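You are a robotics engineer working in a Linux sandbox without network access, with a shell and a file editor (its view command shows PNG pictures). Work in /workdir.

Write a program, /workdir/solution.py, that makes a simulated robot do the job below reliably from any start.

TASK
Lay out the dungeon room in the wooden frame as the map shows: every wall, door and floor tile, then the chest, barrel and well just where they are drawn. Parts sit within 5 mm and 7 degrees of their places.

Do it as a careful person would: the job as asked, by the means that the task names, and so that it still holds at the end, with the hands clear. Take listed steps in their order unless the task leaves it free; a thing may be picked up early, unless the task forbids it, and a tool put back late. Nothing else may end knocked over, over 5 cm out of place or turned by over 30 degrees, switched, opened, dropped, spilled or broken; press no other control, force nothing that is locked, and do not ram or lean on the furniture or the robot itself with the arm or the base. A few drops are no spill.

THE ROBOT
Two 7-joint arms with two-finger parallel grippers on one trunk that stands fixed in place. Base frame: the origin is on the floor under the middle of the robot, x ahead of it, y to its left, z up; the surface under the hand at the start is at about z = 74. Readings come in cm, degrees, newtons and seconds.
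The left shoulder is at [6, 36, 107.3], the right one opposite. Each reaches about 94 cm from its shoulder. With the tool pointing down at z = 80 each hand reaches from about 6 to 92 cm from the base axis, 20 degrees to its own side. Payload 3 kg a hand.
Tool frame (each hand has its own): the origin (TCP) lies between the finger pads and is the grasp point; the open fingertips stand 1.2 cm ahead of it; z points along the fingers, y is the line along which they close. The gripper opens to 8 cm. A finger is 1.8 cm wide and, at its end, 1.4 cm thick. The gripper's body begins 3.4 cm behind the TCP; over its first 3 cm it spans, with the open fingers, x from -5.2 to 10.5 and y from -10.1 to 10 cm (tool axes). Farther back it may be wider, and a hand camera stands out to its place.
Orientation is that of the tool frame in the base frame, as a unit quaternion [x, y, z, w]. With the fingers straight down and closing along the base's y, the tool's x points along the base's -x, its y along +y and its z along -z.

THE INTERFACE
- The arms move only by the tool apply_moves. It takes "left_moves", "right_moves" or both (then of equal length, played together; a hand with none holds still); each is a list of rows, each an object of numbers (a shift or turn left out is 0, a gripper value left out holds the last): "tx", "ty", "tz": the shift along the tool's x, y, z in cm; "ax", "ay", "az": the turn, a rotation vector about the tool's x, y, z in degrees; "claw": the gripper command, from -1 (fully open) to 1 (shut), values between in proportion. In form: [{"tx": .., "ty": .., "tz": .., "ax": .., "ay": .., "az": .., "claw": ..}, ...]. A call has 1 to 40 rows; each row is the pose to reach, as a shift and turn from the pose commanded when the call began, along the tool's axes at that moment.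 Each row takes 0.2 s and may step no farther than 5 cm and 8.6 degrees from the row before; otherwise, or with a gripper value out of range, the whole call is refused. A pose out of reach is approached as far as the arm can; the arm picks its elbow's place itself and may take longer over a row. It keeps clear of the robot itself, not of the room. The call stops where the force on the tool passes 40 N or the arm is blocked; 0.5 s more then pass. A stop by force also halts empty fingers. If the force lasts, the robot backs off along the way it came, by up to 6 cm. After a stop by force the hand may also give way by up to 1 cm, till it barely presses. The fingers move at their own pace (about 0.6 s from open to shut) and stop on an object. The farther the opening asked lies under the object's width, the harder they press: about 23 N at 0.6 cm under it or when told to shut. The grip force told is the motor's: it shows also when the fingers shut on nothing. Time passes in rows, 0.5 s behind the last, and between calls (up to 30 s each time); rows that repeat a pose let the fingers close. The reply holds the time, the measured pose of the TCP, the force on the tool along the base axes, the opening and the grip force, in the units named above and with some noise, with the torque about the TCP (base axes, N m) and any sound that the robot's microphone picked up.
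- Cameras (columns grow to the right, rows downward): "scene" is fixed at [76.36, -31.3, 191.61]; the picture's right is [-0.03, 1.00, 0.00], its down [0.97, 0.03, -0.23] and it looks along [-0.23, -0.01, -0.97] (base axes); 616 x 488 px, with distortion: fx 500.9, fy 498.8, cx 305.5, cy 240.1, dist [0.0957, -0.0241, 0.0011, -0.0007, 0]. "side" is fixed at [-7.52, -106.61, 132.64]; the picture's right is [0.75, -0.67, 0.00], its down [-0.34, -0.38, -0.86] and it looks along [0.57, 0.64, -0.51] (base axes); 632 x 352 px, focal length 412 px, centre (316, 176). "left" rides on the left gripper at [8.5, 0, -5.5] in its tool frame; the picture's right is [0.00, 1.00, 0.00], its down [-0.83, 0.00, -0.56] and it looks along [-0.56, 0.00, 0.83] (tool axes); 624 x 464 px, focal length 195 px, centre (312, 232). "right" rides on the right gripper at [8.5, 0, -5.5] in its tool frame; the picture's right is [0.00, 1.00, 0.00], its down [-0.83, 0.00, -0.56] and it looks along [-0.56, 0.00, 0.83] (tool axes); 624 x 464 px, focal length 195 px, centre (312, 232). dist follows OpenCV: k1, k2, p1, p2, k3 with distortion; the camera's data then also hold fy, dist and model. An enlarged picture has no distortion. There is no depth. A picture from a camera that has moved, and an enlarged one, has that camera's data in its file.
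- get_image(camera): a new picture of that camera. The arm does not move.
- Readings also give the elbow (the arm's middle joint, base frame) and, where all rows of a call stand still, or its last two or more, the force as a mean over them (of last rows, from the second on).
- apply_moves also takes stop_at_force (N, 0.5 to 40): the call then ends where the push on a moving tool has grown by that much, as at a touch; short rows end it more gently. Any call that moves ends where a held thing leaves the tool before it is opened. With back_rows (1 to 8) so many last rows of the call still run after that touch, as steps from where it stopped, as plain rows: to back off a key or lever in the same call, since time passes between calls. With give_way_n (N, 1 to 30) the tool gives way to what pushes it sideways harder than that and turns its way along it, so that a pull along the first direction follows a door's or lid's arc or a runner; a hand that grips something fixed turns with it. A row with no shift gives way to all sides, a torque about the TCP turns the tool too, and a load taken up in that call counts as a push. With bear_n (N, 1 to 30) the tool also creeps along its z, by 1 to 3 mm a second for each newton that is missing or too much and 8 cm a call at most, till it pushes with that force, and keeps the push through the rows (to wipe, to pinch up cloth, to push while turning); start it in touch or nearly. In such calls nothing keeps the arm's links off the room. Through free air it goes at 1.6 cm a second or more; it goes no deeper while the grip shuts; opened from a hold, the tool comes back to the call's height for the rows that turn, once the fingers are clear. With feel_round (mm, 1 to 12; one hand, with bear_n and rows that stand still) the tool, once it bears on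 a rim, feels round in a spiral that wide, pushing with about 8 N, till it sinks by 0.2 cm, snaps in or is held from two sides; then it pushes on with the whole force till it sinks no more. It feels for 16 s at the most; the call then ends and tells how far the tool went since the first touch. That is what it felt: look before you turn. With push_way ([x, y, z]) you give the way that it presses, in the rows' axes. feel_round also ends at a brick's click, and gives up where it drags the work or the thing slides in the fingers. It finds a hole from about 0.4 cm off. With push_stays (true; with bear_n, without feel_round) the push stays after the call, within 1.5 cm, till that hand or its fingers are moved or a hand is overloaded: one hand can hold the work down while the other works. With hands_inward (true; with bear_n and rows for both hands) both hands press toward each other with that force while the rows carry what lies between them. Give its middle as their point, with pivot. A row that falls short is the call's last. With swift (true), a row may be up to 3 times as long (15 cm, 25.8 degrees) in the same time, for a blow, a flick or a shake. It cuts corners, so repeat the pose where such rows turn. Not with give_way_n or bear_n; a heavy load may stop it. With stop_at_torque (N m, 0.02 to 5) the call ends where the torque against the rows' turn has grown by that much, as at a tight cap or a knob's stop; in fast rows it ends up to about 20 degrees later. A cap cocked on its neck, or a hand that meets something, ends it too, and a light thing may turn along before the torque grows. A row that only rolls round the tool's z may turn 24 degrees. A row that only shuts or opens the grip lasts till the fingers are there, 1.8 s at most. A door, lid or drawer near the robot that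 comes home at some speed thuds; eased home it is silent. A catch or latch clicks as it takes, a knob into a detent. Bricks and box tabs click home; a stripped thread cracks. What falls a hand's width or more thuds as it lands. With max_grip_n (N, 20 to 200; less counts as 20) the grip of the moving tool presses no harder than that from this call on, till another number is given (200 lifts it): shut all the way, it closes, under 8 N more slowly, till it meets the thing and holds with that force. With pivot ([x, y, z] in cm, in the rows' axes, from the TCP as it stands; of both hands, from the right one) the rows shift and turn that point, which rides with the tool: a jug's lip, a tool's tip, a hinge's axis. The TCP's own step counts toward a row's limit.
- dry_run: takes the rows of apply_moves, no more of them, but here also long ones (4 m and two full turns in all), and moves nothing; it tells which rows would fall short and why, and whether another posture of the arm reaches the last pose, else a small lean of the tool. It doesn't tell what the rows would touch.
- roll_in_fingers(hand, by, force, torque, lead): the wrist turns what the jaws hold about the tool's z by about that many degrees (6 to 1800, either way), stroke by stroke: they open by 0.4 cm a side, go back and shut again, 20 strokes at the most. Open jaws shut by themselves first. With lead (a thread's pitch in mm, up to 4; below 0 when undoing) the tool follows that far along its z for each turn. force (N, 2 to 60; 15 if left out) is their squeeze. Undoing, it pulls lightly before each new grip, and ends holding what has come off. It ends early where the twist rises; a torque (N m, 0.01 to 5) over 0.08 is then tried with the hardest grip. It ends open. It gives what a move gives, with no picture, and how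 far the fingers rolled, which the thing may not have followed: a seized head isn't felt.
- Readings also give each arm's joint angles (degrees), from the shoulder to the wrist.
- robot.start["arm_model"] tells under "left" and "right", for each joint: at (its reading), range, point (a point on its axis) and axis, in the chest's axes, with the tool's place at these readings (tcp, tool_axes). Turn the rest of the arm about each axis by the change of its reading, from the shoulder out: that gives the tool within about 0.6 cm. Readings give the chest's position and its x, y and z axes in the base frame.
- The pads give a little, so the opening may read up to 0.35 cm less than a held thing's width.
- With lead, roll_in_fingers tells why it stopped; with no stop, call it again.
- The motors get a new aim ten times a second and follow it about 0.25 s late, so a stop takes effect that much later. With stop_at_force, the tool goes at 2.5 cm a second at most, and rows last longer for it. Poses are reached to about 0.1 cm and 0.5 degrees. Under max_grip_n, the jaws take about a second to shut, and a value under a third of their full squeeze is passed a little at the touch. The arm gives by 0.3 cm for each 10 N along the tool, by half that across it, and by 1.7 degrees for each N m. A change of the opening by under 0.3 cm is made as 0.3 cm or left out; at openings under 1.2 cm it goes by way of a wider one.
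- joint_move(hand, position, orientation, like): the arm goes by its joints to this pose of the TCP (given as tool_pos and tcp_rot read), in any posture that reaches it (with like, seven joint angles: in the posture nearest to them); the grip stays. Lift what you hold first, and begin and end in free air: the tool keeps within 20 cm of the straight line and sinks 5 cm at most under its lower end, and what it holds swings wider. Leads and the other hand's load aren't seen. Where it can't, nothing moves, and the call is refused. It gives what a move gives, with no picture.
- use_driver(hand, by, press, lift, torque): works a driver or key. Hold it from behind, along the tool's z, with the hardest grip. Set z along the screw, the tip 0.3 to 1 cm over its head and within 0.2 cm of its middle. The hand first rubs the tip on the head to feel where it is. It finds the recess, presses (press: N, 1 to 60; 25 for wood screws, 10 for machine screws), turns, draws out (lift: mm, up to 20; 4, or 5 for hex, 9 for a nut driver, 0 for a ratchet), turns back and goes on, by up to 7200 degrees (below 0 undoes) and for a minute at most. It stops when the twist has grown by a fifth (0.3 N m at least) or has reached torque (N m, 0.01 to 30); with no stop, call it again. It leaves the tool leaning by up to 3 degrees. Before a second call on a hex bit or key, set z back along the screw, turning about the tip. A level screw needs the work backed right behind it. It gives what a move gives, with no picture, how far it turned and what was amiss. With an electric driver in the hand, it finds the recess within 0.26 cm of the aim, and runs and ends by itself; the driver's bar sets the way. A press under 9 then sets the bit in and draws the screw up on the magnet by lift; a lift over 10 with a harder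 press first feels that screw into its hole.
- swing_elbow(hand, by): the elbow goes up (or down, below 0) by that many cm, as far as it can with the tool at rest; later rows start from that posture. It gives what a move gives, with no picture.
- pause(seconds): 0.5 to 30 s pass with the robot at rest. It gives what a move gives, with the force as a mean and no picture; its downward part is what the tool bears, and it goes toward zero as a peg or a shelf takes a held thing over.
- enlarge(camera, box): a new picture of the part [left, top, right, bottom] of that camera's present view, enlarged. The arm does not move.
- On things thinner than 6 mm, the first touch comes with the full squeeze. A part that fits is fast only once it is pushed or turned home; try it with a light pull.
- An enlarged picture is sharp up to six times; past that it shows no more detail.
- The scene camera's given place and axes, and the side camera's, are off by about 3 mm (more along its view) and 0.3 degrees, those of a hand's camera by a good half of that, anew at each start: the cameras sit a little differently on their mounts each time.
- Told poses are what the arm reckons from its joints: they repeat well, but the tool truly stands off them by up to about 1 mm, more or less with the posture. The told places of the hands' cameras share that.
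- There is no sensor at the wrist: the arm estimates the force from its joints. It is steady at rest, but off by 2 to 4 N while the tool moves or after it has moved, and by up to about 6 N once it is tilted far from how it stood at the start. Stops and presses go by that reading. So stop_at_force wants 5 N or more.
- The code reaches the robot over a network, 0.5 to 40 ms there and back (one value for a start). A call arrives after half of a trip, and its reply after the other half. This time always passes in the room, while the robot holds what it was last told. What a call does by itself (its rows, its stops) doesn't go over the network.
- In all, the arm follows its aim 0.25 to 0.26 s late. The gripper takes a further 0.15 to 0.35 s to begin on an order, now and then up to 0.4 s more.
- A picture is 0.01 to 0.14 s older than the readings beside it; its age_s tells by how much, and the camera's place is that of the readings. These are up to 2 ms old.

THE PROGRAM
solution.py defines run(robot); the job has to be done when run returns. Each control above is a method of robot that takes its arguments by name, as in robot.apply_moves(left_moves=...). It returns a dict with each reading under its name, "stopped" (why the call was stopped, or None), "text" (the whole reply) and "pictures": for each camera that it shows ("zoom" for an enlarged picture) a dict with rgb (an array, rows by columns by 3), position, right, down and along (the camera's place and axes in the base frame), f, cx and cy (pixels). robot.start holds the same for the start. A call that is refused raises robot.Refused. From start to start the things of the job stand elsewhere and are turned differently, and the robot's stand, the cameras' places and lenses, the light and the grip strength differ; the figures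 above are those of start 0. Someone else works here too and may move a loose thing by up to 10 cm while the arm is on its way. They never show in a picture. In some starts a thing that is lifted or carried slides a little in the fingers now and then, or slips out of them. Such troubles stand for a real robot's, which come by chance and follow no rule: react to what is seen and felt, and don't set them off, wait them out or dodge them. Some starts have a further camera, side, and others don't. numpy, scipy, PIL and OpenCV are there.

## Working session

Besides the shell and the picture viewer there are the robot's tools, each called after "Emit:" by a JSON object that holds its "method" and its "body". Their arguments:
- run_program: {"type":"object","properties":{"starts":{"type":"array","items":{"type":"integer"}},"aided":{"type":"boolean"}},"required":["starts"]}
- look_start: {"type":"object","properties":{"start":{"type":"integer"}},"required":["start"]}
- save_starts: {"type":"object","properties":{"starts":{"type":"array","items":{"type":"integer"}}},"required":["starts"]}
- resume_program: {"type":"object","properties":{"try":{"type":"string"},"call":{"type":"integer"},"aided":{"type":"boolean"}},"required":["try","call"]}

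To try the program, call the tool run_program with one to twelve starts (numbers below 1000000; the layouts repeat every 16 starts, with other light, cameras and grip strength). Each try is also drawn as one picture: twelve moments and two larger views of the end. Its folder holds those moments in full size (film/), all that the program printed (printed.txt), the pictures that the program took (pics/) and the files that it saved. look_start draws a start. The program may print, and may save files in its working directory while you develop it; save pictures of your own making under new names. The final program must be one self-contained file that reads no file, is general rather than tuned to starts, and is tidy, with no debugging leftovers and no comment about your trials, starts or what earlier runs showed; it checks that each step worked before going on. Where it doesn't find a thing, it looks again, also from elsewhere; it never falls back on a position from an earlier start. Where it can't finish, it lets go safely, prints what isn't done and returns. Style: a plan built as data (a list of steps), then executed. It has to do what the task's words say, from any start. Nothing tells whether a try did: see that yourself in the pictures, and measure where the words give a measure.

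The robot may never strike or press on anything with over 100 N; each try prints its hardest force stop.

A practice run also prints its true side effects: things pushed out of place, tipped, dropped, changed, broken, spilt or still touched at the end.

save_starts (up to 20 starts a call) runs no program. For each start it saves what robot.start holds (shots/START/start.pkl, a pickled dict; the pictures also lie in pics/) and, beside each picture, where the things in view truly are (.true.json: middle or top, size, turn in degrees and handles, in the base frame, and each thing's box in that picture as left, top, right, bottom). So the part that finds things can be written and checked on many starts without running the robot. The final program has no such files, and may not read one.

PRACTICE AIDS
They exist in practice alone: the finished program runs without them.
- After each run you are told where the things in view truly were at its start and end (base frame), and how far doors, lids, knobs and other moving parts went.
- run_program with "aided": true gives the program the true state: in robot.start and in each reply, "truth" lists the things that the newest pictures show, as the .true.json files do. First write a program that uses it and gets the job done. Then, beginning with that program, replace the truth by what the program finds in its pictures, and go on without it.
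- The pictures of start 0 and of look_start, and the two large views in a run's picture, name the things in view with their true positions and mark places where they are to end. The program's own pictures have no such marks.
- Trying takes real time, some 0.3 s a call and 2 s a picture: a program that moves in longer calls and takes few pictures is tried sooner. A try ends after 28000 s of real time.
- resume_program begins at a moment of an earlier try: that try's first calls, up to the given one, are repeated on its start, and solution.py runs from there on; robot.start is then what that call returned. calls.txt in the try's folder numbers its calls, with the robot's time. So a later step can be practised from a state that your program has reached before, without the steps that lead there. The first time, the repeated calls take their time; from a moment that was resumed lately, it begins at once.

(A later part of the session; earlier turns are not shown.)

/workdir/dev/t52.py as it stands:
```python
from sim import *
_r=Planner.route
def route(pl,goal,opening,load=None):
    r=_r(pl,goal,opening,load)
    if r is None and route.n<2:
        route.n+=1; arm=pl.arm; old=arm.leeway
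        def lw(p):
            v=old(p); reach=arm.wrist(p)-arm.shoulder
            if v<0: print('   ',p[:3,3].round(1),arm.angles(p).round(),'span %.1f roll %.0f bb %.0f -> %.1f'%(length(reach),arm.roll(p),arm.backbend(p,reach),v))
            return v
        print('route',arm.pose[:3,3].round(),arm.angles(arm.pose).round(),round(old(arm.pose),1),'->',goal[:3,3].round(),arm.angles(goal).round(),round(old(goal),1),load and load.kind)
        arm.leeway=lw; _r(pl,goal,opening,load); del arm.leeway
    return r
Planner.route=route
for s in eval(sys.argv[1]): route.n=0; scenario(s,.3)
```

```bash
cd /workdir && head -16 /tmp/sim/235.txt | cut -c1-150; for s in 310 327 339; do echo == $s; grep -B3 -A2 "no free way" /tmp/sim/$s.txt | cut -c1-150; done; for s in 234 353; do echo == $s; grep -v "slipped\|let go on" /tmp/sim/$s.txt | cut -c1-150 | awk '/ASIDE|DROPPED|DRAG/{n++; b=b"\n"$0; next} {if(n>=7)print b; n=0; b=""}'; done; python dev/t52.py "[310,327,339]"
```

```text
 MOVE flagstone (52.7,-20.3,74.1 y-6 t0) hand [ 0. -0. 84.] -> (63.7,-34.4,75.0 y-0 t0) [ 0. -0. 90.] 
 MOVE grate (45.2,-70.4,74.1 y75 t0) hand [ 0. -0. 75.] -> (63.7,-39.4,75.0 y90 t0) [ 0. -0. 90.] 
  DROPPED grate (65.7,-42.3,77.6 y103 t90)
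TROUBLE the grate at (2.5, -2.5): the grate slipped
 MOVE grate (65.7,-42.3,77.6 y103 t90) hand [  5. -22.  13.] -> (34.0,12.4,74.8 y90 t15) [ 0. 53. -0.] ASIDE
TROUBLE picking up what fell: the grate is let go on its edge or side
 MOVE grate (33.9,12.4,74.1 y90 t0) hand [ 0. -0. 90.] -> (63.7,-39.4,75.0 y90 t0) [ 0. -0. 90.] 
 MOVE flagstone (42.5,-34.5,74.1 y6 t0) hand [ -0.   0. 186.] -> (58.7,-34.4,75.0 y-0 t0) [  0.   0. 180.] 
  DROPPED flagstone (57.2,-37.0,75.0 y11 t0)
TROUBLE the flagstone at (-2.5, 2.5): the flagstone slipped
TROUBLE pushing the flagstone at (-2.5, 2.5) home: the flagstone cannot be pushed where it lies
TROUBLE pushing the flagstone at (-2.5, 2.5) home: the flagstone cannot be pushed where it lies
TROUBLE pushing the flagstone at (-2.5, 2.5) home: the flagstone cannot be pushed where it lies
TROUBLE pushing the flagstone at (-2.5, 2.5) home: the flagstone cannot be pushed where it lies
TROUBLE pushing the flagstone at (-2.5, 2.5) home: the flagstone cannot be pushed where it lies
TROUBLE pushing the flagstone at (-2.5, 2.5) home: the flagstone cannot be pushed where it lies
== 310
  DROPPED flagstone (46.1,-21.9,76.6 y46 t90)
TROUBLE the flagstone at (-2.5, -2.5): the flagstone slipped
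 MOVE flagstone (46.1,-21.9,76.6 y46 t90) hand [-41. -43. 136.] -> (31.1,-79.3,74.1 y0 t0) [30. -0. 90.] ASIDE
TROUBLE picking up what fell: there is no free way for the hand
 MOVE flagstone (46.6,-65.3,74.1 y60 t0) hand [ -0.  -0. -30.] -> (58.6,-41.8,75.0 y90 t0) [ 0. -0.  0.] 
 MOVE wall (71.5,-57.6,74.1 y-139 t0) hand [ 0. -0. 41.] -> (68.7,-39.6,75.0 y-90 t0) [ 0.  0. 90.] 
== 327
  DROPPED flagstone (41.2,-48.2,76.6 y-42 t90)
TROUBLE picking up what fell: the flagstone slipped
 MOVE flagstone (41.2,-48.2,76.6 y-42 t90) hand [  45.  -40. -132.] -> (29.6,5.0,74.1 y60 t0) [-15. -26. -30.] ASIDE
TROUBLE picking up what fell: there is no free way for the hand
 MOVE flagstone (32.5,-81.8,74.1 y0 t0) hand [-0. -0. -0.] -> (58.7,-34.4,75.0 y-0 t0) [-0. -0. -0.] 
 MOVE flagstone (38.5,-24.4,74.1 y-10 t0) hand [-7.  1. 80.] -> (58.7,-41.7,75.0 y180 t0) [  7.  -0. -90.] 
== 339
  DROPPED flagstone (53.7,-36.1,77.5 y127 t90)
TROUBLE the flagstone at (2.5, 2.5): the flagstone slipped
 MOVE flagstone (53.7,-36.1,77.5 y127 t90) hand [-48. -36. 127.] -> (31.1,-79.3,74.1 y60 t0) [ 26. -15.  60.] ASIDE
TROUBLE picking up what fell: there is no free way for the hand
TROUBLE recovering: the flagstone is let go on its edge or side
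 MOVE flagstone (76.7,-5.5,74.1 y-1 t0) hand [ 0. -0. 89.] -> (63.7,-29.6,75.0 y-0 t0) [ 0. -0. 90.] 
== 234

  DROPPED flagstone (42.2,-61.4,75.1 y-86 t180)
 MOVE door corner (38.6,-55.7,74.2 y-107 t0) hand [ 0. -0. 73.] -> (37.0,-47.3,74.2 y-120 t0) [ 0. -0. 60.] ASIDE
 MOVE door (48.8,-57.4,74.2 y-131 t0) hand [ 0. -0. 49.] -> (28.1,-60.5,74.2 y-120 t0) [ 0. -0. 60.] ASIDE
  DROPPED door (36.6,-54.5,76.6 y-61 t129)
 MOVE door corner (37.0,-47.3,74.2 y-120 t0) hand [ 0. -0. 60.] -> (29.2,-70.4,74.2 y-120 t0) [ 0. -0. 60.] ASIDE
  DROPPED door corner (44.0,-49.6,74.2 y-5 t0)
 MOVE door (36.6,-54.5,76.6 y-61 t129) hand [  30.  -53. -151.] -> (31.1,-79.3,75.4 y-30 t30) [ -32.   19. -120.] ASIDE
 MOVE door corner (44.0,-49.6,74.2 y-5 t0) hand [ -0.   0. -95.] -> (28.1,-64.2,74.2 y0 t0) [ -0.  -0. -90.] ASIDE
 MOVE flagstone (42.2,-61.4,75.1 y-86 t180) hand [-30.  -2. -86.] -> (47.5,-58.4,76.7 y60 t90) [  52.  -30. -120.] ASIDE
 MOVE flagstone (47.5,-58.4,76.7 y60 t90) hand [-52.  30.  60.] -> (46.6,-65.4,74.2 y60 t0) [ 26. -15.  60.] ASIDE
== 353

  DROPPED corner (46.8,-34.6,77.5 y-176 t119)
 MOVE corner (46.8,-34.6,77.5 y-176 t119) hand [-50.  14.  36.] -> (43.5,-72.4,76.6 y120 t90) [-0.  0. 30.] ASIDE
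 MOVE corner (43.5,-72.4,76.6 y120 t90) hand [-13.  -7. -60.] -> (43.7,-77.8,74.7 y60 t15) [  52.  -30. -120.] ASIDE
  DROPPED corner (45.8,-77.8,80.0 y106 t180)
 MOVE corner (45.8,-77.8,80.0 y106 t180) hand [ 29.   8. 106.] -> (35.4,-82.8,76.6 y-150 t90) [-30.  52.  30.] ASIDE
 MOVE corner (35.4,-82.8,76.6 y-150 t90) hand [ 19. -32.  30.] -> (30.4,-79.2,74.1 y-150 t0) [-26.  45.  30.] ASIDE
  DROPPED corner (29.1,-80.9,77.5 y33 t119)
 MOVE corner (29.1,-80.9,77.5 y33 t119) hand [  50.   12. -115.] -> (48.1,-60.0,76.6 y0 t90) [  0.  -0. -90.] ASIDE
 MOVE corner (48.1,-60.0,76.6 y0 t90) hand [ 0. 60. -0.] -> (53.4,-61.1,74.1 y30 t0) [ 15. -26.  30.] ASIDE
route [ 45. -21.  77.] [-41. -43. 136.] 4.0 -> [ 31. -80.  78.] [30. -0. 90.] 9.7 flagstone
    [ 43.2 -28.6  76.9] [-32. -37. 130.] span 27.7 roll 21 bb 25 -> -0.2
    [ 42.7 -28.7  76.9] [-32. -37. 130.] span 27.3 roll 21 bb 25 -> -0.2
    [ 43.7 -28.5  76.9] [-32. -37. 130.] span 28.1 roll 22 bb 25 -> -0.2
    [ 42.3 -28.8  76.9] [-32. -37. 130.] span 26.9 roll 20 bb 25 -> -0.3
    [ 44.2 -28.4  76.9] [-32. -37. 130.] span 28.5 roll 22 bb 25 -> -0.1
    [ 41.8 -28.9  76.9] [-32. -37. 130.] span 26.5 roll 19 bb 26 -> -0.3
    [ 44.7 -28.3  76.9] [-32. -37. 130.] span 28.9 roll 23 bb 24 -> -0.1
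    [ 41.3 -29.   76.9] [-32. -37. 130.] span 26.1 roll 19 bb 26 -> -0.3
    [ 45.2 -28.2  76.9] [-32. -37. 130.] span 29.3 roll 23 bb 24 -> -0.0
    [ 40.8 -29.1  76.9] [-32. -37. 130.] span 25.7 roll 18 bb 26 -> -0.4
    [ 44.1 -30.6  76.9] [-29. -36. 128.] span 27.5 roll 25 bb 30 -> -1.2
    [ 43.6 -30.7  76.9] [-29. -36. 128.] span 27.1 roll 24 bb 31 -> -1.3
    [ 44.6 -30.5  76.9] [-29. -36. 128.] span 27.9 roll 25 bb 30 -> -1.2
    [ 43.1 -30.7  76.9] [-29. -36. 128.] span 26.7 roll 24 bb 31 -> -1.4
    [ 45.1 -30.4  76.9] [-29. -36. 128.] span 28.3 roll 26 bb 30 -> -1.1
    [ 42.6 -30.8  76.9] [-29. -36. 128.] span 26.3 roll 23 bb 31 -> -1.4
    [ 45.6 -30.4  76.9] [-29. -36. 128.] span 28.7 roll 26 bb 29 -> -1.1
    [ 42.1 -30.9  76.9] [-29. -36. 128.] span 25.8 roll 22 bb 31 -> -1.5
    [ 46.1 -30.3  76.9] [-29. -36. 128.] span 29.1 roll 27 bb 29 -> -1.0
    [ 41.6 -30.9  76.9] [-29. -36. 128.] span 25.5 roll 22 bb 32 -> -1.5
    [ 46.6 -30.2  76.9] [-29. -36. 128.] span 29.5 roll 27 bb 29 -> -0.9
    [ 41.1 -31.   76.9] [-29. -36. 128.] span 25.1 roll 21 bb 32 -> -1.6
    [ 47.1 -30.2  76.9] [-29. -36. 128.] span 30.0 roll 28 bb 28 -> -0.9
    [ 40.6 -31.1  76.9] [-29. -36. 128.] span 24.7 roll 20 bb 32 -> -1.6
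    [ 47.6 -30.1  76.9] [-29. -36. 128.] span 30.4 roll 28 bb 28 -> -0.8
    [ 40.1 -31.2  76.9] [-29. -36. 128.] span 24.3 roll 20 bb 32 -> -1.7
    [ 48.  -30.   76.9] [-29. -36. 128.] span 30.8 roll 29 bb 28 -> -0.8
    [ 39.6 -31.2  76.9] [-29. -36. 128.] span 23.9 roll 19 bb 33 -> -1.7
    [ 48.5 -30.   76.9] [-29. -36. 128.] span 31.2 roll 29 bb 27 -> -0.7
    [ 39.1 -31.3  76.9] [-29. -36. 128.] span 23.5 roll 18 bb 33 -> -1.8
    [ 49.  -29.9  76.9] [-29. -36. 128.] span 31.7 roll 30 bb 27 -> -0.6
    [ 38.6 -31.4  76.9] [-29. -36. 128.] span 23.1 roll 18 bb 33 -> -1.8
    [ 49.5 -29.8  76.9] [-29. -36. 128.] span 32.1 roll 30 bb 27 -> -0.6
    [ 38.1 -31.4  76.9] [-29. -36. 128.] span 22.7 roll 17 bb 33 -> -1.9
    [ 50.  -29.7  76.9] [-29. -36. 128.] span 32.5 roll 31 bb 26 -> -0.5
    [ 37.7 -31.5  76.9] [-29. -36. 128.] span 22.4 roll 16 bb 34 -> -1.9
    [ 50.5 -29.7  76.9] [-29. -36. 128.] span 32.9 roll 31 bb 26 -> -0.4
    [ 37.2 -31.6  76.9] [-29. -36. 128.] span 22.0 roll 15 bb 34 -> -1.9
    [ 51.  -29.6  76.9] [-29. -36. 128.] span 33.4 roll 31 bb 26 -> -0.4
    [ 36.7 -31.6  76.9] [-29. -36. 128.] span 21.6 roll 14 bb 34 -> -2.0
    [ 51.5 -29.5  76.9] [-29. -36. 128.] span 33.8 roll 32 bb 25 -> -0.3
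    [ 36.2 -31.7  76.9] [-29. -36. 128.] span 21.2 roll 14 bb 34 -> -2.0
    [ 52.  -29.5  76.9] [-29. -36. 128.] span 34.2 roll 32 bb 25 -> -0.2
    [ 35.7 -31.8  76.9] [-29. -36. 128.] span 20.9 roll 13 bb 34 -> -2.0
    [ 52.5 -29.4  76.9] [-29. -36. 128.] span 34.7 roll 33 bb 25 -> -0.1
    [ 35.2 -31.9  76.9] [-29. -36. 128.] span 20.5 roll 12 bb 34 -> -2.1
    [ 53.  -29.3  76.9] [-29. -36. 128.] span 35.1 roll 33 bb 24 -> -0.1
    [ 34.7 -31.9  76.9] [-29. -36. 128.] span 20.2 roll 11 bb 35 -> -2.1
    [ 53.5 -29.3  76.9] [-29. -36. 128.] span 35.6 roll 33 bb 24 -> -0.0
    [ 34.2 -32.   76.9] [-29. -36. 128.] span 19.8 roll 10 bb 35 -> -2.2
    [ 44.6 -32.7  77. ] [-27. -34. 127.] span 27.3 roll 29 bb 35 -> -2.2
    [ 44.1 -32.7  77. ] [-27. -34. 127.] span 26.9 roll 28 bb 35 -> -2.2
    [ 45.1 -32.6  77. ] [-27. -34. 127.] span 27.7 roll 30 bb 34 -> -2.1
    [ 43.6 -32.8  77. ] [-27. -34. 127.] span 26.4 roll 28 bb 36 -> -2.3
    [ 45.6 -32.6  77. ] [-27. -34. 127.] span 28.1 roll 30 bb 34 -> -2.0
    [ 43.1 -32.8  77. ] [-27. -34. 127.] span 26.0 roll 27 bb 36 -> -2.4
    [ 46.1 -32.5  77. ] [-27. -34. 127.] span 28.5 roll 31 bb 34 -> -1.9
    [ 42.6 -32.8  77. ] [-27. -34. 127.] span 25.6 roll 27 bb 36 -> -2.5
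    [ 46.6 -32.5  77. ] [-27. -34. 127.] span 28.9 roll 31 bb 33 -> -1.8
    [ 42.1 -32.9  77. ] [-27. -34. 127.] span 25.2 roll 26 bb 37 -> -2.5
    [ 47.1 -32.5  77. ] [-27. -34. 127.] span 29.3 roll 32 bb 33 -> -1.8
    [ 41.6 -32.9  77. ] [-27. -34. 127.] span 24.8 roll 25 bb 37 -> -2.6
    [ 47.6 -32.4  77. ] [-27. -34. 127.] span 29.8 roll 32 bb 32 -> -1.7
    [ 41.1 -33.   77. ] [-27. -34. 127.] span 24.4 roll 25 bb 37 -> -2.7
    [ 48.1 -32.4  77. ] [-27. -34. 127.] span 30.2 roll 33 bb 32 -> -1.6
    [ 40.6 -33.   77. ] [-27. -34. 127.] span 24.1 roll 24 bb 38 -> -2.8
    [ 48.6 -32.3  77. ] [-27. -34. 127.] span 30.6 roll 33 bb 32 -> -1.5
    [ 40.1 -33.1  77. ] [-27. -34. 127.] span 23.7 roll 23 bb 38 -> -2.8
    [ 49.1 -32.3  77. ] [-27. -34. 127.] span 31.0 roll 34 bb 31 -> -1.4
    [ 39.6 -33.1  77. ] [-27. -34. 127.] span 23.3 roll 22 bb 39 -> -2.9
    [ 49.6 -32.2  77. ] [-27. -34. 127.] span 31.5 roll 34 bb 31 -> -1.4
    [ 39.2 -33.1  77. ] [-27. -34. 127.] span 22.9 roll 22 bb 39 -> -3.0
    [ 50.1 -32.2  77. ] [-27. -34. 127.] span 31.9 roll 35 bb 30 -> -1.3
    [ 38.7 -33.2  77. ] [-27. -34. 127.] span 22.5 roll 21 bb 39 -> -3.1
    [ 50.6 -32.2  77. ] [-27. -34. 127.] span 32.3 roll 35 bb 30 -> -1.2
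    [ 38.2 -33.2  77. ] [-27. -34. 127.] span 22.1 roll 20 bb 40 -> -3.1
    [ 51.1 -32.1  77. ] [-27. -34. 127.] span 32.8 roll 36 bb 30 -> -1.1
    [ 37.7 -33.3  77. ] [-27. -34. 127.] span 21.8 roll 19 bb 40 -> -3.2
    [ 51.6 -32.1  77. ] [-27. -34. 127.] span 33.2 roll 36 bb 29 -> -1.0
    [ 37.2 -33.3  77. ] [-27. -34. 127.] span 21.4 roll 18 bb 40 -> -3.3
    [ 52.1 -32.   77. ] [-27. -34. 127.] span 33.6 roll 36 bb 29 -> -1.0
    [ 36.7 -33.4  77. ] [-27. -34. 127.] span 21.0 roll 17 bb 41 -> -3.3
    [ 52.6 -32.   77. ] [-27. -34. 127.] span 34.1 roll 37 bb 28 -> -0.9
    [ 36.2 -33.4  77. ] [-27. -34. 127.] span 20.6 roll 16 bb 41 -> -3.4
    [ 53.1 -31.9  77. ] [-27. -34. 127.] span 34.5 roll 37 bb 28 -> -0.8
    [ 35.7 -33.4  77. ] [-27. -34. 127.] span 20.3 roll 16 bb 41 -> -3.5
    [ 53.6 -31.9  77. ] [-27. -34. 127.] span 34.9 roll 38 bb 28 -> -0.7
    [ 35.2 -33.5  77. ] [-27. -34. 127.] span 19.9 roll 15 bb 42 -> -3.5
    [ 54.1 -31.9  77. ] [-27. -34. 127.] span 35.4 roll 38 bb 27 -> -0.6
    [ 34.7 -33.5  77. ] [-27. -34. 127.] span 19.6 roll 14 bb 42 -> -3.6
    [ 54.6 -31.8  77. ] [-27. -34. 127.] span 35.8 roll 38 bb 27 -> -0.5
    [ 34.2 -33.6  77. ] [-27. -34. 127.] span 19.2 roll 13 bb 42 -> -3.6
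    [ 55.1 -31.8  77. ] [-27. -34. 127.] span 36.3 roll 39 bb 26 -> -0.5
    [ 33.7 -33.6  77. ] [-27. -34. 127.] span 18.9 roll 12 bb 42 -> -3.7
    [ 55.6 -31.7  77. ] [-27. -34. 127.] span 36.7 roll 39 bb 26 -> -0.4
    [ 33.2 -33.7  77. ] [-27. -34. 127.] span 18.5 roll 11 bb 43 -> -3.8
    [ 56.1 -31.7  77. ] [-27. -34. 127.] span 37.1 roll 39 bb 25 -> -0.3
    [ 32.7 -33.7  77. ] [-27. -34. 127.] span 18.2 roll 9 bb 43 -> -3.8
    [ 56.6 -31.6  77. ] [-27. -34. 127.] span 37.6 roll 40 bb 25 -> -0.2
    [ 32.2 -33.7  77. ] [-27. -34. 127.] span 17.8 roll 8 bb 43 -> -4.2
    [ 57.1 -31.6  77. ] [-27. -34. 127.] span 38.0 roll 40 bb 25 -> -0.1
    [ 31.7 -33.8  77. ] [-27. -34. 127.] span 17.5 roll 7 bb 43 -> -4.5
    [ 57.6 -31.6  77. ] [-27. -34. 127.] span 38.5 roll 40 bb 24 -> -0.0
    [ 31.2 -33.8  77. ] [-27. -34. 127.] span 17.2 roll 6 bb 44 -> -4.8
    [ 44.6 -34.8  77. ] [-24. -33. 125.] span 26.9 roll 34 bb 39 -> -3.0
    [ 44.1 -34.8  77. ] [-24. -33. 125.] span 26.5 roll 33 bb 39 -> -3.1
    [ 45.1 -34.7  77. ] [-24. -33. 125.] span 27.3 roll 35 bb 38 -> -2.9
    [ 43.6 -34.8  77. ] [-24. -33. 125.] span 26.1 roll 33 bb 40 -> -3.2
    [ 45.6 -34.7  77. ] [-24. -33. 125.] span 27.7 roll 35 bb 38 -> -2.8
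    [ 43.1 -34.8  77. ] [-24. -33. 125.] span 25.7 roll 32 bb 40 -> -3.3
    [ 46.1 -34.7  77. ] [-24. -33. 125.] span 28.1 roll 36 bb 37 -> -2.7
    [ 42.6 -34.8  77. ] [-24. -33. 125.] span 25.3 roll 31 bb 41 -> -3.3
    [ 46.6 -34.7  77. ] [-24. -33. 125.] span 28.5 roll 36 bb 37 -> -2.6
    [ 42.1 -34.8  77. ] [-24. -33. 125.] span 24.9 roll 31 bb 41 -> -3.4
    [ 47.1 -34.7  77. ] [-24. -33. 125.] span 28.9 roll 37 bb 36 -> -2.5
    [ 41.6 -34.9  77. ] [-24. -33. 125.] span 24.5 roll 30 bb 42 -> -3.5
    [ 47.6 -34.7  77. ] [-24. -33. 125.] span 29.4 roll 37 bb 36 -> -2.4
    [ 41.1 -34.9  77. ] [-24. -33. 125.] span 24.1 roll 29 bb 42 -> -3.6
    [ 48.1 -34.6  77. ] [-24. -33. 125.] span 29.8 roll 38 bb 35 -> -2.3
    [ 40.6 -34.9  77. ] [-24. -33. 125.] span 23.7 roll 29 bb 43 -> -3.7
    [ 48.6 -34.6  77. ] [-24. -33. 125.] span 30.2 roll 38 bb 35 -> -2.2
    [ 40.1 -34.9  77. ] [-24. -33. 125.] span 23.3 roll 28 bb 43 -> -3.8
    [ 49.1 -34.6  77. ] [-24. -33. 125.] span 30.6 roll 39 bb 34 -> -2.1
    [ 39.6 -34.9  77. ] [-24. -33. 125.] span 22.9 roll 27 bb 44 -> -3.9
    [ 49.6 -34.6  77. ] [-24. -33. 125.] span 31.0 roll 39 bb 34 -> -2.0
    [ 39.1 -34.9  77. ] [-24. -33. 125.] span 22.5 roll 26 bb 44 -> -4.0
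    [ 50.1 -34.6  77. ] [-24. -33. 125.] span 31.5 roll 40 bb 34 -> -1.9
    [ 38.6 -34.9  77. ] [-24. -33. 125.] span 22.1 roll 25 bb 45 -> -4.1
    [ 50.6 -34.6  77. ] [-24. -33. 125.] span 31.9 roll 40 bb 33 -> -1.8
    [ 38.1 -35.   77. ] [-24. -33. 125.] span 21.8 roll 24 bb 45 -> -4.2
    [ 51.1 -34.5  77. ] [-24. -33. 125.] span 32.3 roll 41 bb 33 -> -1.7
    [ 37.6 -35.   77. ] [-24. -33. 125.] span 21.4 roll 24 bb 46 -> -4.3
    [ 51.6 -34.5  77. ] [-24. -33. 125.] span 32.8 roll 41 bb 32 -> -1.6
    [ 37.1 -35.   77. ] [-24. -33. 125.] span 21.0 roll 23 bb 46 -> -4.4
    [ 52.1 -34.5  77. ] [-24. -33. 125.] span 33.2 roll 41 bb 32 -> -1.5
    [ 36.6 -35.   77. ] [-24. -33. 125.] span 20.7 roll 22 bb 47 -> -4.5
    [ 52.6 -34.5  77. ] [-24. -33. 125.] span 33.6 roll 42 bb 31 -> -1.4
    [ 36.1 -35.   77. ] [-24. -33. 125.] span 20.3 roll 21 bb 47 -> -4.6
    [ 53.1 -34.5  77. ] [-24. -33. 125.] span 34.1 roll 42 bb 31 -> -1.3
    [ 35.6 -35.   77. ] [-24. -33. 125.] span 19.9 roll 20 bb 48 -> -4.7
    [ 53.6 -34.5  77. ] [-24. -33. 125.] span 34.5 roll 43 bb 30 -> -1.2
    [ 35.1 -35.1  77. ] [-24. -33. 125.] span 19.6 roll 19 bb 48 -> -4.8
< truncated lines 204-12638 >
... 79.9] [-18. -28. 100.] span 15.1 roll 42 bb 69 -> -9.0
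    [ 44.3 -51.8  79.9] [-18. -28. 100.] span 27.2 roll 66 bb 42 -> -3.7
    [ 27.2 -44.7  79.9] [-18. -28. 100.] span 14.9 roll 40 bb 68 -> -8.7
    [ 44.8 -52.   79.9] [-18. -28. 100.] span 27.6 roll 67 bb 42 -> -3.5
    [ 26.7 -44.6  79.9] [-18. -28. 100.] span 14.7 roll 37 bb 66 -> -8.4
    [ 45.2 -52.2  79.9] [-18. -28. 100.] span 28.1 roll 67 bb 41 -> -3.4
    [ 26.3 -44.4  79.9] [-18. -28. 100.] span 14.5 roll 34 bb 64 -> -8.0
    [ 45.7 -52.4  79.9] [-18. -28. 100.] span 28.5 roll 67 bb 40 -> -3.3
    [ 25.8 -44.2  79.9] [-18. -28. 100.] span 14.4 roll 31 bb 62 -> -7.6
    [ 46.1 -52.6  79.9] [-18. -28. 100.] span 28.9 roll 67 bb 40 -> -3.1
    [ 25.3 -44.   79.9] [-18. -28. 100.] span 14.2 roll 27 bb 59 -> -7.8
    [ 46.6 -52.8  79.9] [-18. -28. 100.] span 29.3 roll 67 bb 39 -> -3.0
    [ 24.9 -43.8  79.9] [-18. -28. 100.] span 14.0 roll 23 bb 57 -> -8.0
    [ 47.1 -52.9  79.9] [-18. -28. 100.] span 29.8 roll 67 bb 38 -> -2.9
    [ 24.4 -43.6  79.9] [-18. -28. 100.] span 13.8 roll 18 bb 54 -> -8.2
    [ 47.5 -53.1  79.9] [-18. -28. 100.] span 30.2 roll 68 bb 38 -> -2.8
    [ 24.  -43.4  79.9] [-18. -28. 100.] span 13.7 roll 13 bb 51 -> -8.3
    [ 48.  -53.3  79.9] [-18. -28. 100.] span 30.7 roll 68 bb 37 -> -2.6
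    [ 23.5 -43.2  79.9] [-18. -28. 100.] span 13.5 roll 7 bb 49 -> -8.5
    [ 48.5 -53.5  79.9] [-18. -28. 100.] span 31.1 roll 68 bb 37 -> -2.5
    [ 23.  -43.   79.9] [-18. -28. 100.] span 13.3 roll 0 bb 47 -> -8.7
    [ 48.9 -53.7  79.9] [-18. -28. 100.] span 31.5 roll 68 bb 36 -> -2.4
    [ 34.6 -50.   79.9] [-15. -27.  98.] span 19.7 roll 74 bb 55 -> -6.2
    [ 34.1 -49.8  79.9] [-15. -27.  98.] span 19.4 roll 74 bb 56 -> -6.4
    [ 35.  -50.3  79.9] [-15. -27.  98.] span 20.0 roll 74 bb 54 -> -6.1
    [ 33.7 -49.6  79.9] [-15. -27.  98.] span 19.0 roll 74 bb 57 -> -6.6
    [ 35.5 -50.5  79.9] [-15. -27.  98.] span 20.4 roll 74 bb 53 -> -5.9
    [ 33.2 -49.4  79.9] [-15. -27.  98.] span 18.7 roll 74 bb 58 -> -6.9
    [ 35.9 -50.7  79.9] [-15. -27.  98.] span 20.8 roll 74 bb 52 -> -5.7
    [ 32.8 -49.2  79.9] [-15. -27.  98.] span 18.4 roll 73 bb 59 -> -7.1
    [ 36.4 -50.9  79.9] [-15. -27.  98.] span 21.1 roll 75 bb 52 -> -5.5
    [ 32.3 -48.9  79.9] [-15. -27.  98.] span 18.1 roll 73 bb 60 -> -7.3
    [ 36.8 -51.1  79.9] [-15. -27.  98.] span 21.5 roll 75 bb 51 -> -5.3
    [ 31.9 -48.7  79.9] [-15. -27.  98.] span 17.7 roll 73 bb 62 -> -7.5
    [ 37.3 -51.4  79.9] [-15. -27.  98.] span 21.9 roll 75 bb 50 -> -5.2
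    [ 31.4 -48.5  79.9] [-15. -27.  98.] span 17.4 roll 73 bb 63 -> -7.7
    [ 37.7 -51.6  79.9] [-15. -27.  98.] span 22.3 roll 75 bb 49 -> -5.0
    [ 31.  -48.3  79.9] [-15. -27.  98.] span 17.2 roll 73 bb 64 -> -8.0
    [ 38.2 -51.8  79.9] [-15. -27.  98.] span 22.7 roll 75 bb 48 -> -4.8
    [ 30.5 -48.   79.9] [-15. -27.  98.] span 16.9 roll 72 bb 65 -> -8.2
    [ 38.6 -52.   79.9] [-15. -27.  98.] span 23.0 roll 75 bb 47 -> -4.7
    [ 30.1 -47.8  79.9] [-15. -27.  98.] span 16.6 roll 72 bb 66 -> -8.5
    [ 39.1 -52.2  79.9] [-15. -27.  98.] span 23.4 roll 75 bb 47 -> -4.5
    [ 29.6 -47.6  79.9] [-15. -27.  98.] span 16.4 roll 72 bb 68 -> -8.7
    [ 39.5 -52.5  79.9] [-15. -27.  98.] span 23.8 roll 75 bb 46 -> -4.3
    [ 29.2 -47.4  79.9] [-15. -27.  98.] span 16.1 roll 71 bb 69 -> -9.0
    [ 40.  -52.7  79.9] [-15. -27.  98.] span 24.2 roll 75 bb 45 -> -4.2
    [ 28.7 -47.2  79.9] [-15. -27.  98.] span 15.9 roll 71 bb 70 -> -9.3
    [ 40.4 -52.9  79.9] [-15. -27.  98.] span 24.7 roll 75 bb 44 -> -4.0
    [ 28.3 -46.9  79.9] [-15. -27.  98.] span 15.7 roll 71 bb 72 -> -9.5
    [ 40.9 -53.1  79.9] [-15. -27.  98.] span 25.1 roll 75 bb 43 -> -3.9
    [ 27.9 -46.7  79.9] [-15. -27.  98.] span 15.5 roll 70 bb 73 -> -9.8
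    [ 41.3 -53.3  79.9] [-15. -27.  98.] span 25.5 roll 75 bb 43 -> -3.7
    [ 27.4 -46.5  79.9] [-15. -27.  98.] span 15.3 roll 70 bb 74 -> -10.1
    [ 41.8 -53.6  79.9] [-15. -27.  98.] span 25.9 roll 76 bb 42 -> -3.6
    [ 27.  -46.3  79.9] [-15. -27.  98.] span 15.1 roll 69 bb 75 -> -10.3
    [ 42.2 -53.8  79.9] [-15. -27.  98.] span 26.3 roll 76 bb 41 -> -3.5
    [ 26.5 -46.1  79.9] [-15. -27.  98.] span 14.9 roll 68 bb 76 -> -10.5
    [ 42.7 -54.   79.9] [-15. -27.  98.] span 26.7 roll 76 bb 41 -> -3.3
    [ 26.1 -45.8  79.9] [-15. -27.  98.] span 14.8 roll 67 bb 77 -> -10.6
    [ 43.1 -54.2  79.9] [-15. -27.  98.] span 27.2 roll 76 bb 40 -> -3.2
    [ 25.6 -45.6  79.9] [-15. -27.  98.] span 14.6 roll 66 bb 77 -> -10.5
    [ 43.6 -54.4  79.9] [-15. -27.  98.] span 27.6 roll 76 bb 39 -> -3.0
    [ 25.2 -45.4  79.9] [-15. -27.  98.] span 14.5 roll 65 bb 75 -> -10.3
    [ 44.  -54.7  79.9] [-15. -27.  98.] span 28.0 roll 76 bb 39 -> -2.9
    [ 24.7 -45.2  79.9] [-15. -27.  98.] span 14.4 roll 64 bb 73 -> -9.8
    [ 44.5 -54.9  79.9] [-15. -27.  98.] span 28.5 roll 76 bb 38 -> -2.8
    [ 24.3 -45.   79.9] [-15. -27.  98.] span 14.3 roll 62 bb 69 -> -9.0
    [ 44.9 -55.1  79.9] [-15. -27.  98.] span 28.9 roll 76 bb 37 -> -2.6
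    [ 23.8 -44.7  79.9] [-15. -27.  98.] span 14.2 roll 60 bb 64 -> -8.0
    [ 45.4 -55.3  79.9] [-15. -27.  98.] span 29.3 roll 76 bb 37 -> -2.5
    [ 23.4 -44.5  79.9] [-15. -27.  98.] span 14.2 roll 57 bb 59 -> -7.8
    [ 45.8 -55.5  79.9] [-15. -27.  98.] span 29.8 roll 76 bb 36 -> -2.4
    [ 22.9 -44.3  79.9] [-15. -27.  98.] span 14.1 roll 53 bb 53 -> -7.9
    [ 46.2 -55.8  79.9] [-15. -27.  98.] span 30.2 roll 76 bb 35 -> -2.3
    [ 22.5 -44.1  79.9] [-15. -27.  98.] span 14.1 roll 48 bb 49 -> -7.9
    [ 46.7 -56.   79.9] [-15. -27.  98.] span 30.6 roll 76 bb 35 -> -2.1
    [ 22.  -43.9  79.9] [-15. -27.  98.] span 14.0 roll 39 bb 44 -> -8.0
    [ 47.1 -56.2  79.9] [-15. -27.  98.] span 31.1 roll 76 bb 34 -> -2.0
    [ 33.4 -51.9  79.8] [-12. -26.  95.] span 19.5 roll 86 bb 51 -> -5.4
    [ 32.9 -51.6  79.8] [-12. -26.  95.] span 19.1 roll 86 bb 52 -> -5.6
    [ 33.8 -52.1  79.8] [-12. -26.  95.] span 19.8 roll 86 bb 50 -> -5.2
    [ 32.5 -51.3  79.8] [-12. -26.  95.] span 18.8 roll 86 bb 53 -> -5.8
    [ 34.2 -52.4  79.8] [-12. -26.  95.] span 20.2 roll 85 bb 49 -> -5.0
    [ 32.1 -51.1  79.8] [-12. -26.  95.] span 18.4 roll 86 bb 54 -> -6.0
    [ 34.7 -52.6  79.8] [-12. -26.  95.] span 20.6 roll 85 bb 48 -> -4.9
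    [ 31.7 -50.8  79.8] [-12. -26.  95.] span 18.1 roll 86 bb 55 -> -6.2
    [ 35.1 -52.9  79.8] [-12. -26.  95.] span 20.9 roll 85 bb 47 -> -4.7
    [ 31.2 -50.6  79.8] [-12. -26.  95.] span 17.7 roll 87 bb 56 -> -6.4
    [ 35.5 -53.1  79.8] [-12. -26.  95.] span 21.3 roll 85 bb 47 -> -4.5
    [ 30.8 -50.3  79.8] [-12. -26.  95.] span 17.4 roll 87 bb 57 -> -6.6
    [ 36.  -53.4  79.8] [-12. -26.  95.] span 21.7 roll 85 bb 46 -> -4.3
    [ 30.4 -50.1  79.8] [-12. -26.  95.] span 17.1 roll 87 bb 58 -> -6.8
    [ 36.4 -53.6  79.8] [-12. -26.  95.] span 22.1 roll 85 bb 45 -> -4.2
    [ 29.9 -49.8  79.8] [-12. -26.  95.] span 16.8 roll 87 bb 59 -> -7.1
    [ 36.8 -53.9  79.8] [-12. -26.  95.] span 22.5 roll 85 bb 44 -> -4.0
    [ 29.5 -49.6  79.8] [-12. -26.  95.] span 16.5 roll 88 bb 61 -> -7.3
    [ 37.3 -54.1  79.8] [-12. -26.  95.] span 22.9 roll 85 bb 43 -> -3.9
    [ 29.1 -49.3  79.8] [-12. -26.  95.] span 16.2 roll 88 bb 62 -> -7.6
    [ 37.7 -54.4  79.8] [-12. -26.  95.] span 23.3 roll 85 bb 43 -> -3.7
    [ 28.6 -49.1  79.8] [-12. -26.  95.] span 16.0 roll 88 bb 63 -> -7.8
    [ 38.1 -54.6  79.8] [-12. -26.  95.] span 23.7 roll 85 bb 42 -> -3.6
    [ 28.2 -48.8  79.8] [-12. -26.  95.] span 15.7 roll 89 bb 64 -> -8.1
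    [ 38.6 -54.9  79.8] [-12. -26.  95.] span 24.1 roll 84 bb 41 -> -3.4
    [ 27.8 -48.6  79.8] [-12. -26.  95.] span 15.5 roll 89 bb 66 -> -8.3
    [ 39.  -55.1  79.8] [-12. -26.  95.] span 24.5 roll 84 bb 40 -> -3.3
    [ 27.3 -48.3  79.8] [-12. -26.  95.] span 15.2 roll 89 bb 67 -> -8.6
    [ 39.4 -55.4  79.8] [-12. -26.  95.] span 25.0 roll 84 bb 40 -> -3.1
    [ 26.9 -48.1  79.8] [-12. -26.  95.] span 15.0 roll 90 bb 68 -> -8.9
    [ 39.9 -55.6  79.8] [-12. -26.  95.] span 25.4 roll 84 bb 39 -> -3.0
    [ 26.5 -47.8  79.8] [-12. -26.  95.] span 14.8 roll 90 bb 70 -> -9.2
    [ 40.3 -55.9  79.8] [-12. -26.  95.] span 25.8 roll 84 bb 38 -> -2.9
    [ 26.  -47.6  79.8] [-12. -26.  95.] span 14.6 roll 91 bb 71 -> -9.4
    [ 40.7 -56.1  79.8] [-12. -26.  95.] span 26.2 roll 84 bb 38 -> -2.7
    [ 25.6 -47.3  79.8] [-12. -26.  95.] span 14.4 roll 92 bb 72 -> -9.7
    [ 41.2 -56.4  79.8] [-12. -26.  95.] span 26.7 roll 84 bb 37 -> -2.6
    [ 25.2 -47.1  79.8] [-12. -26.  95.] span 14.2 roll 92 bb 73 -> -9.9
    [ 41.6 -56.6  79.8] [-12. -26.  95.] span 27.1 roll 84 bb 36 -> -2.4
    [ 24.7 -46.8  79.8] [-12. -26.  95.] span 14.1 roll 93 bb 74 -> -10.0
    [ 42.  -56.9  79.8] [-12. -26.  95.] span 27.5 roll 84 bb 36 -> -2.3
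    [ 24.3 -46.6  79.8] [-12. -26.  95.] span 13.9 roll 94 bb 74 -> -10.0
    [ 42.5 -57.1  79.8] [-12. -26.  95.] span 28.0 roll 84 bb 35 -> -2.2
    [ 23.9 -46.3  79.8] [-12. -26.  95.] span 13.8 roll 95 bb 73 -> -9.8
    [ 42.9 -57.4  79.8] [-12. -26.  95.] span 28.4 roll 84 bb 34 -> -2.1
    [ 23.4 -46.1  79.8] [-12. -26.  95.] span 13.7 roll 97 bb 71 -> -9.4
    [ 43.3 -57.6  79.8] [-12. -26.  95.] span 28.8 roll 84 bb 34 -> -1.9
    [ 23.  -45.8  79.8] [-12. -26.  95.] span 13.6 roll 98 bb 68 -> -8.8
    [ 43.8 -57.9  79.8] [-12. -26.  95.] span 29.3 roll 84 bb 33 -> -1.8
    [ 22.6 -45.6  79.8] [-12. -26.  95.] span 13.5 roll 100 bb 63 -> -8.5
    [ 44.2 -58.1  79.8] [-12. -26.  95.] span 29.7 roll 84 bb 32 -> -1.7
    [ 22.1 -45.3  79.8] [-12. -26.  95.] span 13.5 roll 103 bb 58 -> -8.5
    [ 44.6 -58.4  79.8] [-12. -26.  95.] span 30.2 roll 84 bb 32 -> -1.6
    [ 21.7 -45.1  79.8] [-12. -26.  95.] span 13.4 roll 106 bb 53 -> -8.6
    [ 45.1 -58.6  79.8] [-12. -26.  95.] span 30.6 roll 84 bb 31 -> -1.4
    [ 21.3 -44.8  79.8] [-12. -26.  95.] span 13.4 roll 110 bb 49 -> -8.6
    [ 45.5 -58.9  79.8] [-12. -26.  95.] span 31.1 roll 83 bb 31 -> -1.3
    [ 32.3 -53.8  79.8] [ -9. -25.  92.] span 19.6 roll 94 bb 44 -> -4.1
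    [ 31.9 -53.5  79.8] [ -9. -25.  92.] span 19.2 roll 94 bb 45 -> -4.3
    [ 32.8 -54.1  79.8] [ -9. -25.  92.] span 19.9 roll 94 bb 44 -> -3.9
    [ 31.5 -53.2  79.8] [ -9. -25.  92.] span 18.8 roll 95 bb 46 -> -4.4
    [ 33.2 -54.3  79.8] [ -9. -25.  92.] span 20.3 roll 94 bb 43 -> -3.8
    [ 31.1 -52.9  79.8] [ -9. -25.  92.] span 18.4 roll 95 bb 47 -> -4.6
    [ 33.6 -54.6  79.8] [ -9. -25.  92.] span 20.7 roll 93 bb 42 -> -3.6
    [ 30.7 -52.7  79.8] [ -9. -25.  92.] span 18.1 roll 96 bb 48 -> -4.8
    [ 34.  -54.9  79.8] [ -9. -25.  92.] span 21.1 roll 93 bb 41 -> -3.4
    [ 30.3 -52.4  79.8] [ -9. -25.  92.] span 17.7 roll 96 bb 49 -> -5.0
    [ 34.4 -55.2  79.8] [ -9. -25.  92.] span 21.5 roll 93 bb 40 -> -3.3
    [ 29.9 -52.1  79.8] [ -9. -25.  92.] span 17.4 roll 96 bb 50 -> -5.2
    [ 34.8 -55.5  79.8] [ -9. -25.  92.] span 21.9 roll 93 bb 40 -> -3.1
    [ 29.4 -51.8  79.8] [ -9. -25.  92.] span 17.0 roll 97 bb 51 -> -5.4
    [ 35.2 -55.7  79.8] [ -9. -25.  92.] span 22.3 roll 92 bb 39 -> -3.0
    [ 29.  -51.5  79.8] [ -9. -25.  92.] span 16.7 roll 97 bb 52 -> -5.6
    [ 35.7 -56.   79.8] [ -9. -25.  92.] span 22.7 roll 92 bb 38 -> -2.8
    [ 28.6 -51.3  79.8] [ -9. -25.  92.] span 16.4 roll 98 bb 53 -> -5.8
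    [ 36.1 -56.3  79.8] [ -9. -25.  92.] span 23.2 roll 92 bb 38 -> -2.7
    [ 28.2 -51.   79.8] [ -9. -25.  92.] span 16.1 roll 98 bb 54 -> -6.0
    [ 36.5 -56.6  79.8] [ -9. -25.  92.] span 23.6 roll 92 bb 37 -> -2.6
    [ 27.8 -50.7  79.8] [ -9. -25.  92.] span 15.7 roll 99 bb 55 -> -6.3
    [ 36.9 -56.9  79.8] [ -9. -25.  92.] span 24.0 roll 92 bb 36 -> -2.4
    [ 27.4 -50.4  79.8] [ -9. -25.  92.] span 15.4 roll 99 bb 56 -> -6.6
    [ 37.3 -57.1  79.8] [ -9. -25.  92.] span 24.4 roll 91 bb 35 -> -2.3
    [ 27.  -50.1  79.8] [ -9. -25.  92.] span 15.2 roll 100 bb 58 -> -6.8
    [ 37.7 -57.4  79.8] [ -9. -25.  92.] span 24.9 roll 91 bb 35 -> -2.2
    [ 26.5 -49.9  79.8] [ -9. -25.  92.] span 14.9 roll 101 bb 59 -> -7.1
    [ 38.1 -57.7  79.8] [ -9. -25.  92.] span 25.3 roll 91 bb 34 -> -2.0
    [ 26.1 -49.6  79.8] [ -9. -25.  92.] span 14.6 roll 102 bb 60 -> -7.4
    [ 38.6 -58.   79.8] [ -9. -25.  92.] span 25.7 roll 91 bb 33 -> -1.9
    [ 25.7 -49.3  79.8] [ -9. -25.  92.] span 14.4 roll 102 bb 61 -> -7.6
    [ 39.  -58.3  79.8] [ -9. -25.  92.] span 26.2 roll 91 bb 33 -> -1.8
    [ 25.3 -49.   79.8] [ -9. -25.  92.] span 14.1 roll 103 bb 62 -> -7.9
    [ 39.4 -58.5  79.8] [ -9. -25.  92.] span 26.6 roll 91 bb 32 -> -1.6
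    [ 24.9 -48.7  79.8] [ -9. -25.  92.] span 13.9 roll 104 bb 64 -> -8.1
    [ 39.8 -58.8  79.8] [ -9. -25.  92.] span 27.0 roll 91 bb 32 -> -1.5
    [ 24.5 -48.5  79.8] [ -9. -25.  92.] span 13.7 roll 105 bb 65 -> -8.3
    [ 40.2 -59.1  79.8] [ -9. -25.  92.] span 27.5 roll 90 bb 31 -> -1.4
    [ 24.1 -48.2  79.8] [ -9. -25.  92.] span 13.4 roll 107 bb 66 -> -8.6
    [ 40.6 -59.4  79.8] [ -9. -25.  92.] span 27.9 roll 90 bb 30 -> -1.3
    [ 23.6 -47.9  79.8] [ -9. -25.  92.] span 13.2 roll 108 bb 66 -> -8.8
    [ 41.  -59.7  79.8] [ -9. -25.  92.] span 28.4 roll 90 bb 30 -> -1.1
    [ 23.2 -47.6  79.8] [ -9. -25.  92.] span 13.1 roll 109 bb 67 -> -8.9
    [ 41.5 -59.9  79.8] [ -9. -25.  92.] span 28.8 roll 90 bb 29 -> -1.0
    [ 22.8 -47.3  79.8] [ -9. -25.  92.] span 12.9 roll 111 bb 66 -> -9.1
    [ 41.9 -60.2  79.8] [ -9. -25.  92.] span 29.3 roll 90 bb 29 -> -0.9
    [ 22.4 -47.1  79.8] [ -9. -25.  92.] span 12.7 roll 113 bb 65 -> -9.3
    [ 42.3 -60.5  79.8] [ -9. -25.  92.] span 29.7 roll 90 bb 28 -> -0.8
    [ 22.  -46.8  79.8] [ -9. -25.  92.] span 12.6 roll 115 bb 64 -> -9.4
    [ 42.7 -60.8  79.8] [ -9. -25.  92.] span 30.2 roll 90 bb 27 -> -0.7
    [ 21.6 -46.5  79.8] [ -9. -25.  92.] span 12.5 roll 117 bb 62 -> -9.5
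    [ 43.1 -61.1  79.8] [ -9. -25.  92.] span 30.6 roll 90 bb 27 -> -0.6
    [ 21.2 -46.2  79.8] [ -9. -25.  92.] span 12.3 roll 120 bb 59 -> -9.7
    [ 43.5 -61.3  79.8] [ -9. -25.  92.] span 31.1 roll 89 bb 26 -> -0.4
    [ 20.7 -45.9  79.8] [ -9. -25.  92.] span 12.2 roll 123 bb 56 -> -9.8
    [ 43.9 -61.6  79.8] [ -9. -25.  92.] span 31.5 roll 89 bb 26 -> -0.3
    [ 45.5 -39.6  80.2] [-36. -33. 117.] span 26.2 roll 27 bb 33 -> -1.9
    [ 43.7 -40.8  79.9] [-33. -32. 114.] span 24.7 roll 27 bb 39 -> -2.9
    [ 42.  -42.1  79.9] [-30. -31. 111.] span 23.3 roll 29 bb 44 -> -3.9
    [ 40.5 -43.6  79.9] [-27. -30. 108.] span 22.2 roll 33 bb 49 -> -4.9
    [ 39.  -45.2  79.9] [-24. -30. 106.] span 21.4 roll 39 bb 53 -> -5.7
    [ 37.5 -46.8  79.9] [-21. -29. 103.] span 20.7 roll 49 bb 55 -> -6.3
    [ 36.  -48.4  79.9] [-18. -28. 100.] span 20.2 roll 61 bb 57 -> -6.5
    [ 34.6 -50.   79.9] [-15. -27.  98.] span 19.7 roll 74 bb 55 -> -6.2
    [ 33.4 -51.9  79.8] [-12. -26.  95.] span 19.5 roll 86 bb 51 -> -5.4
    [ 32.3 -53.8  79.8] [ -9. -25.  92.] span 19.6 roll 94 bb 44 -> -4.1
339 start99 ok moves 47 drops 13 most tries (3, 'the door at (-7.6, 2.5)') 57s {'there is no free way for the hand': 1}
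```

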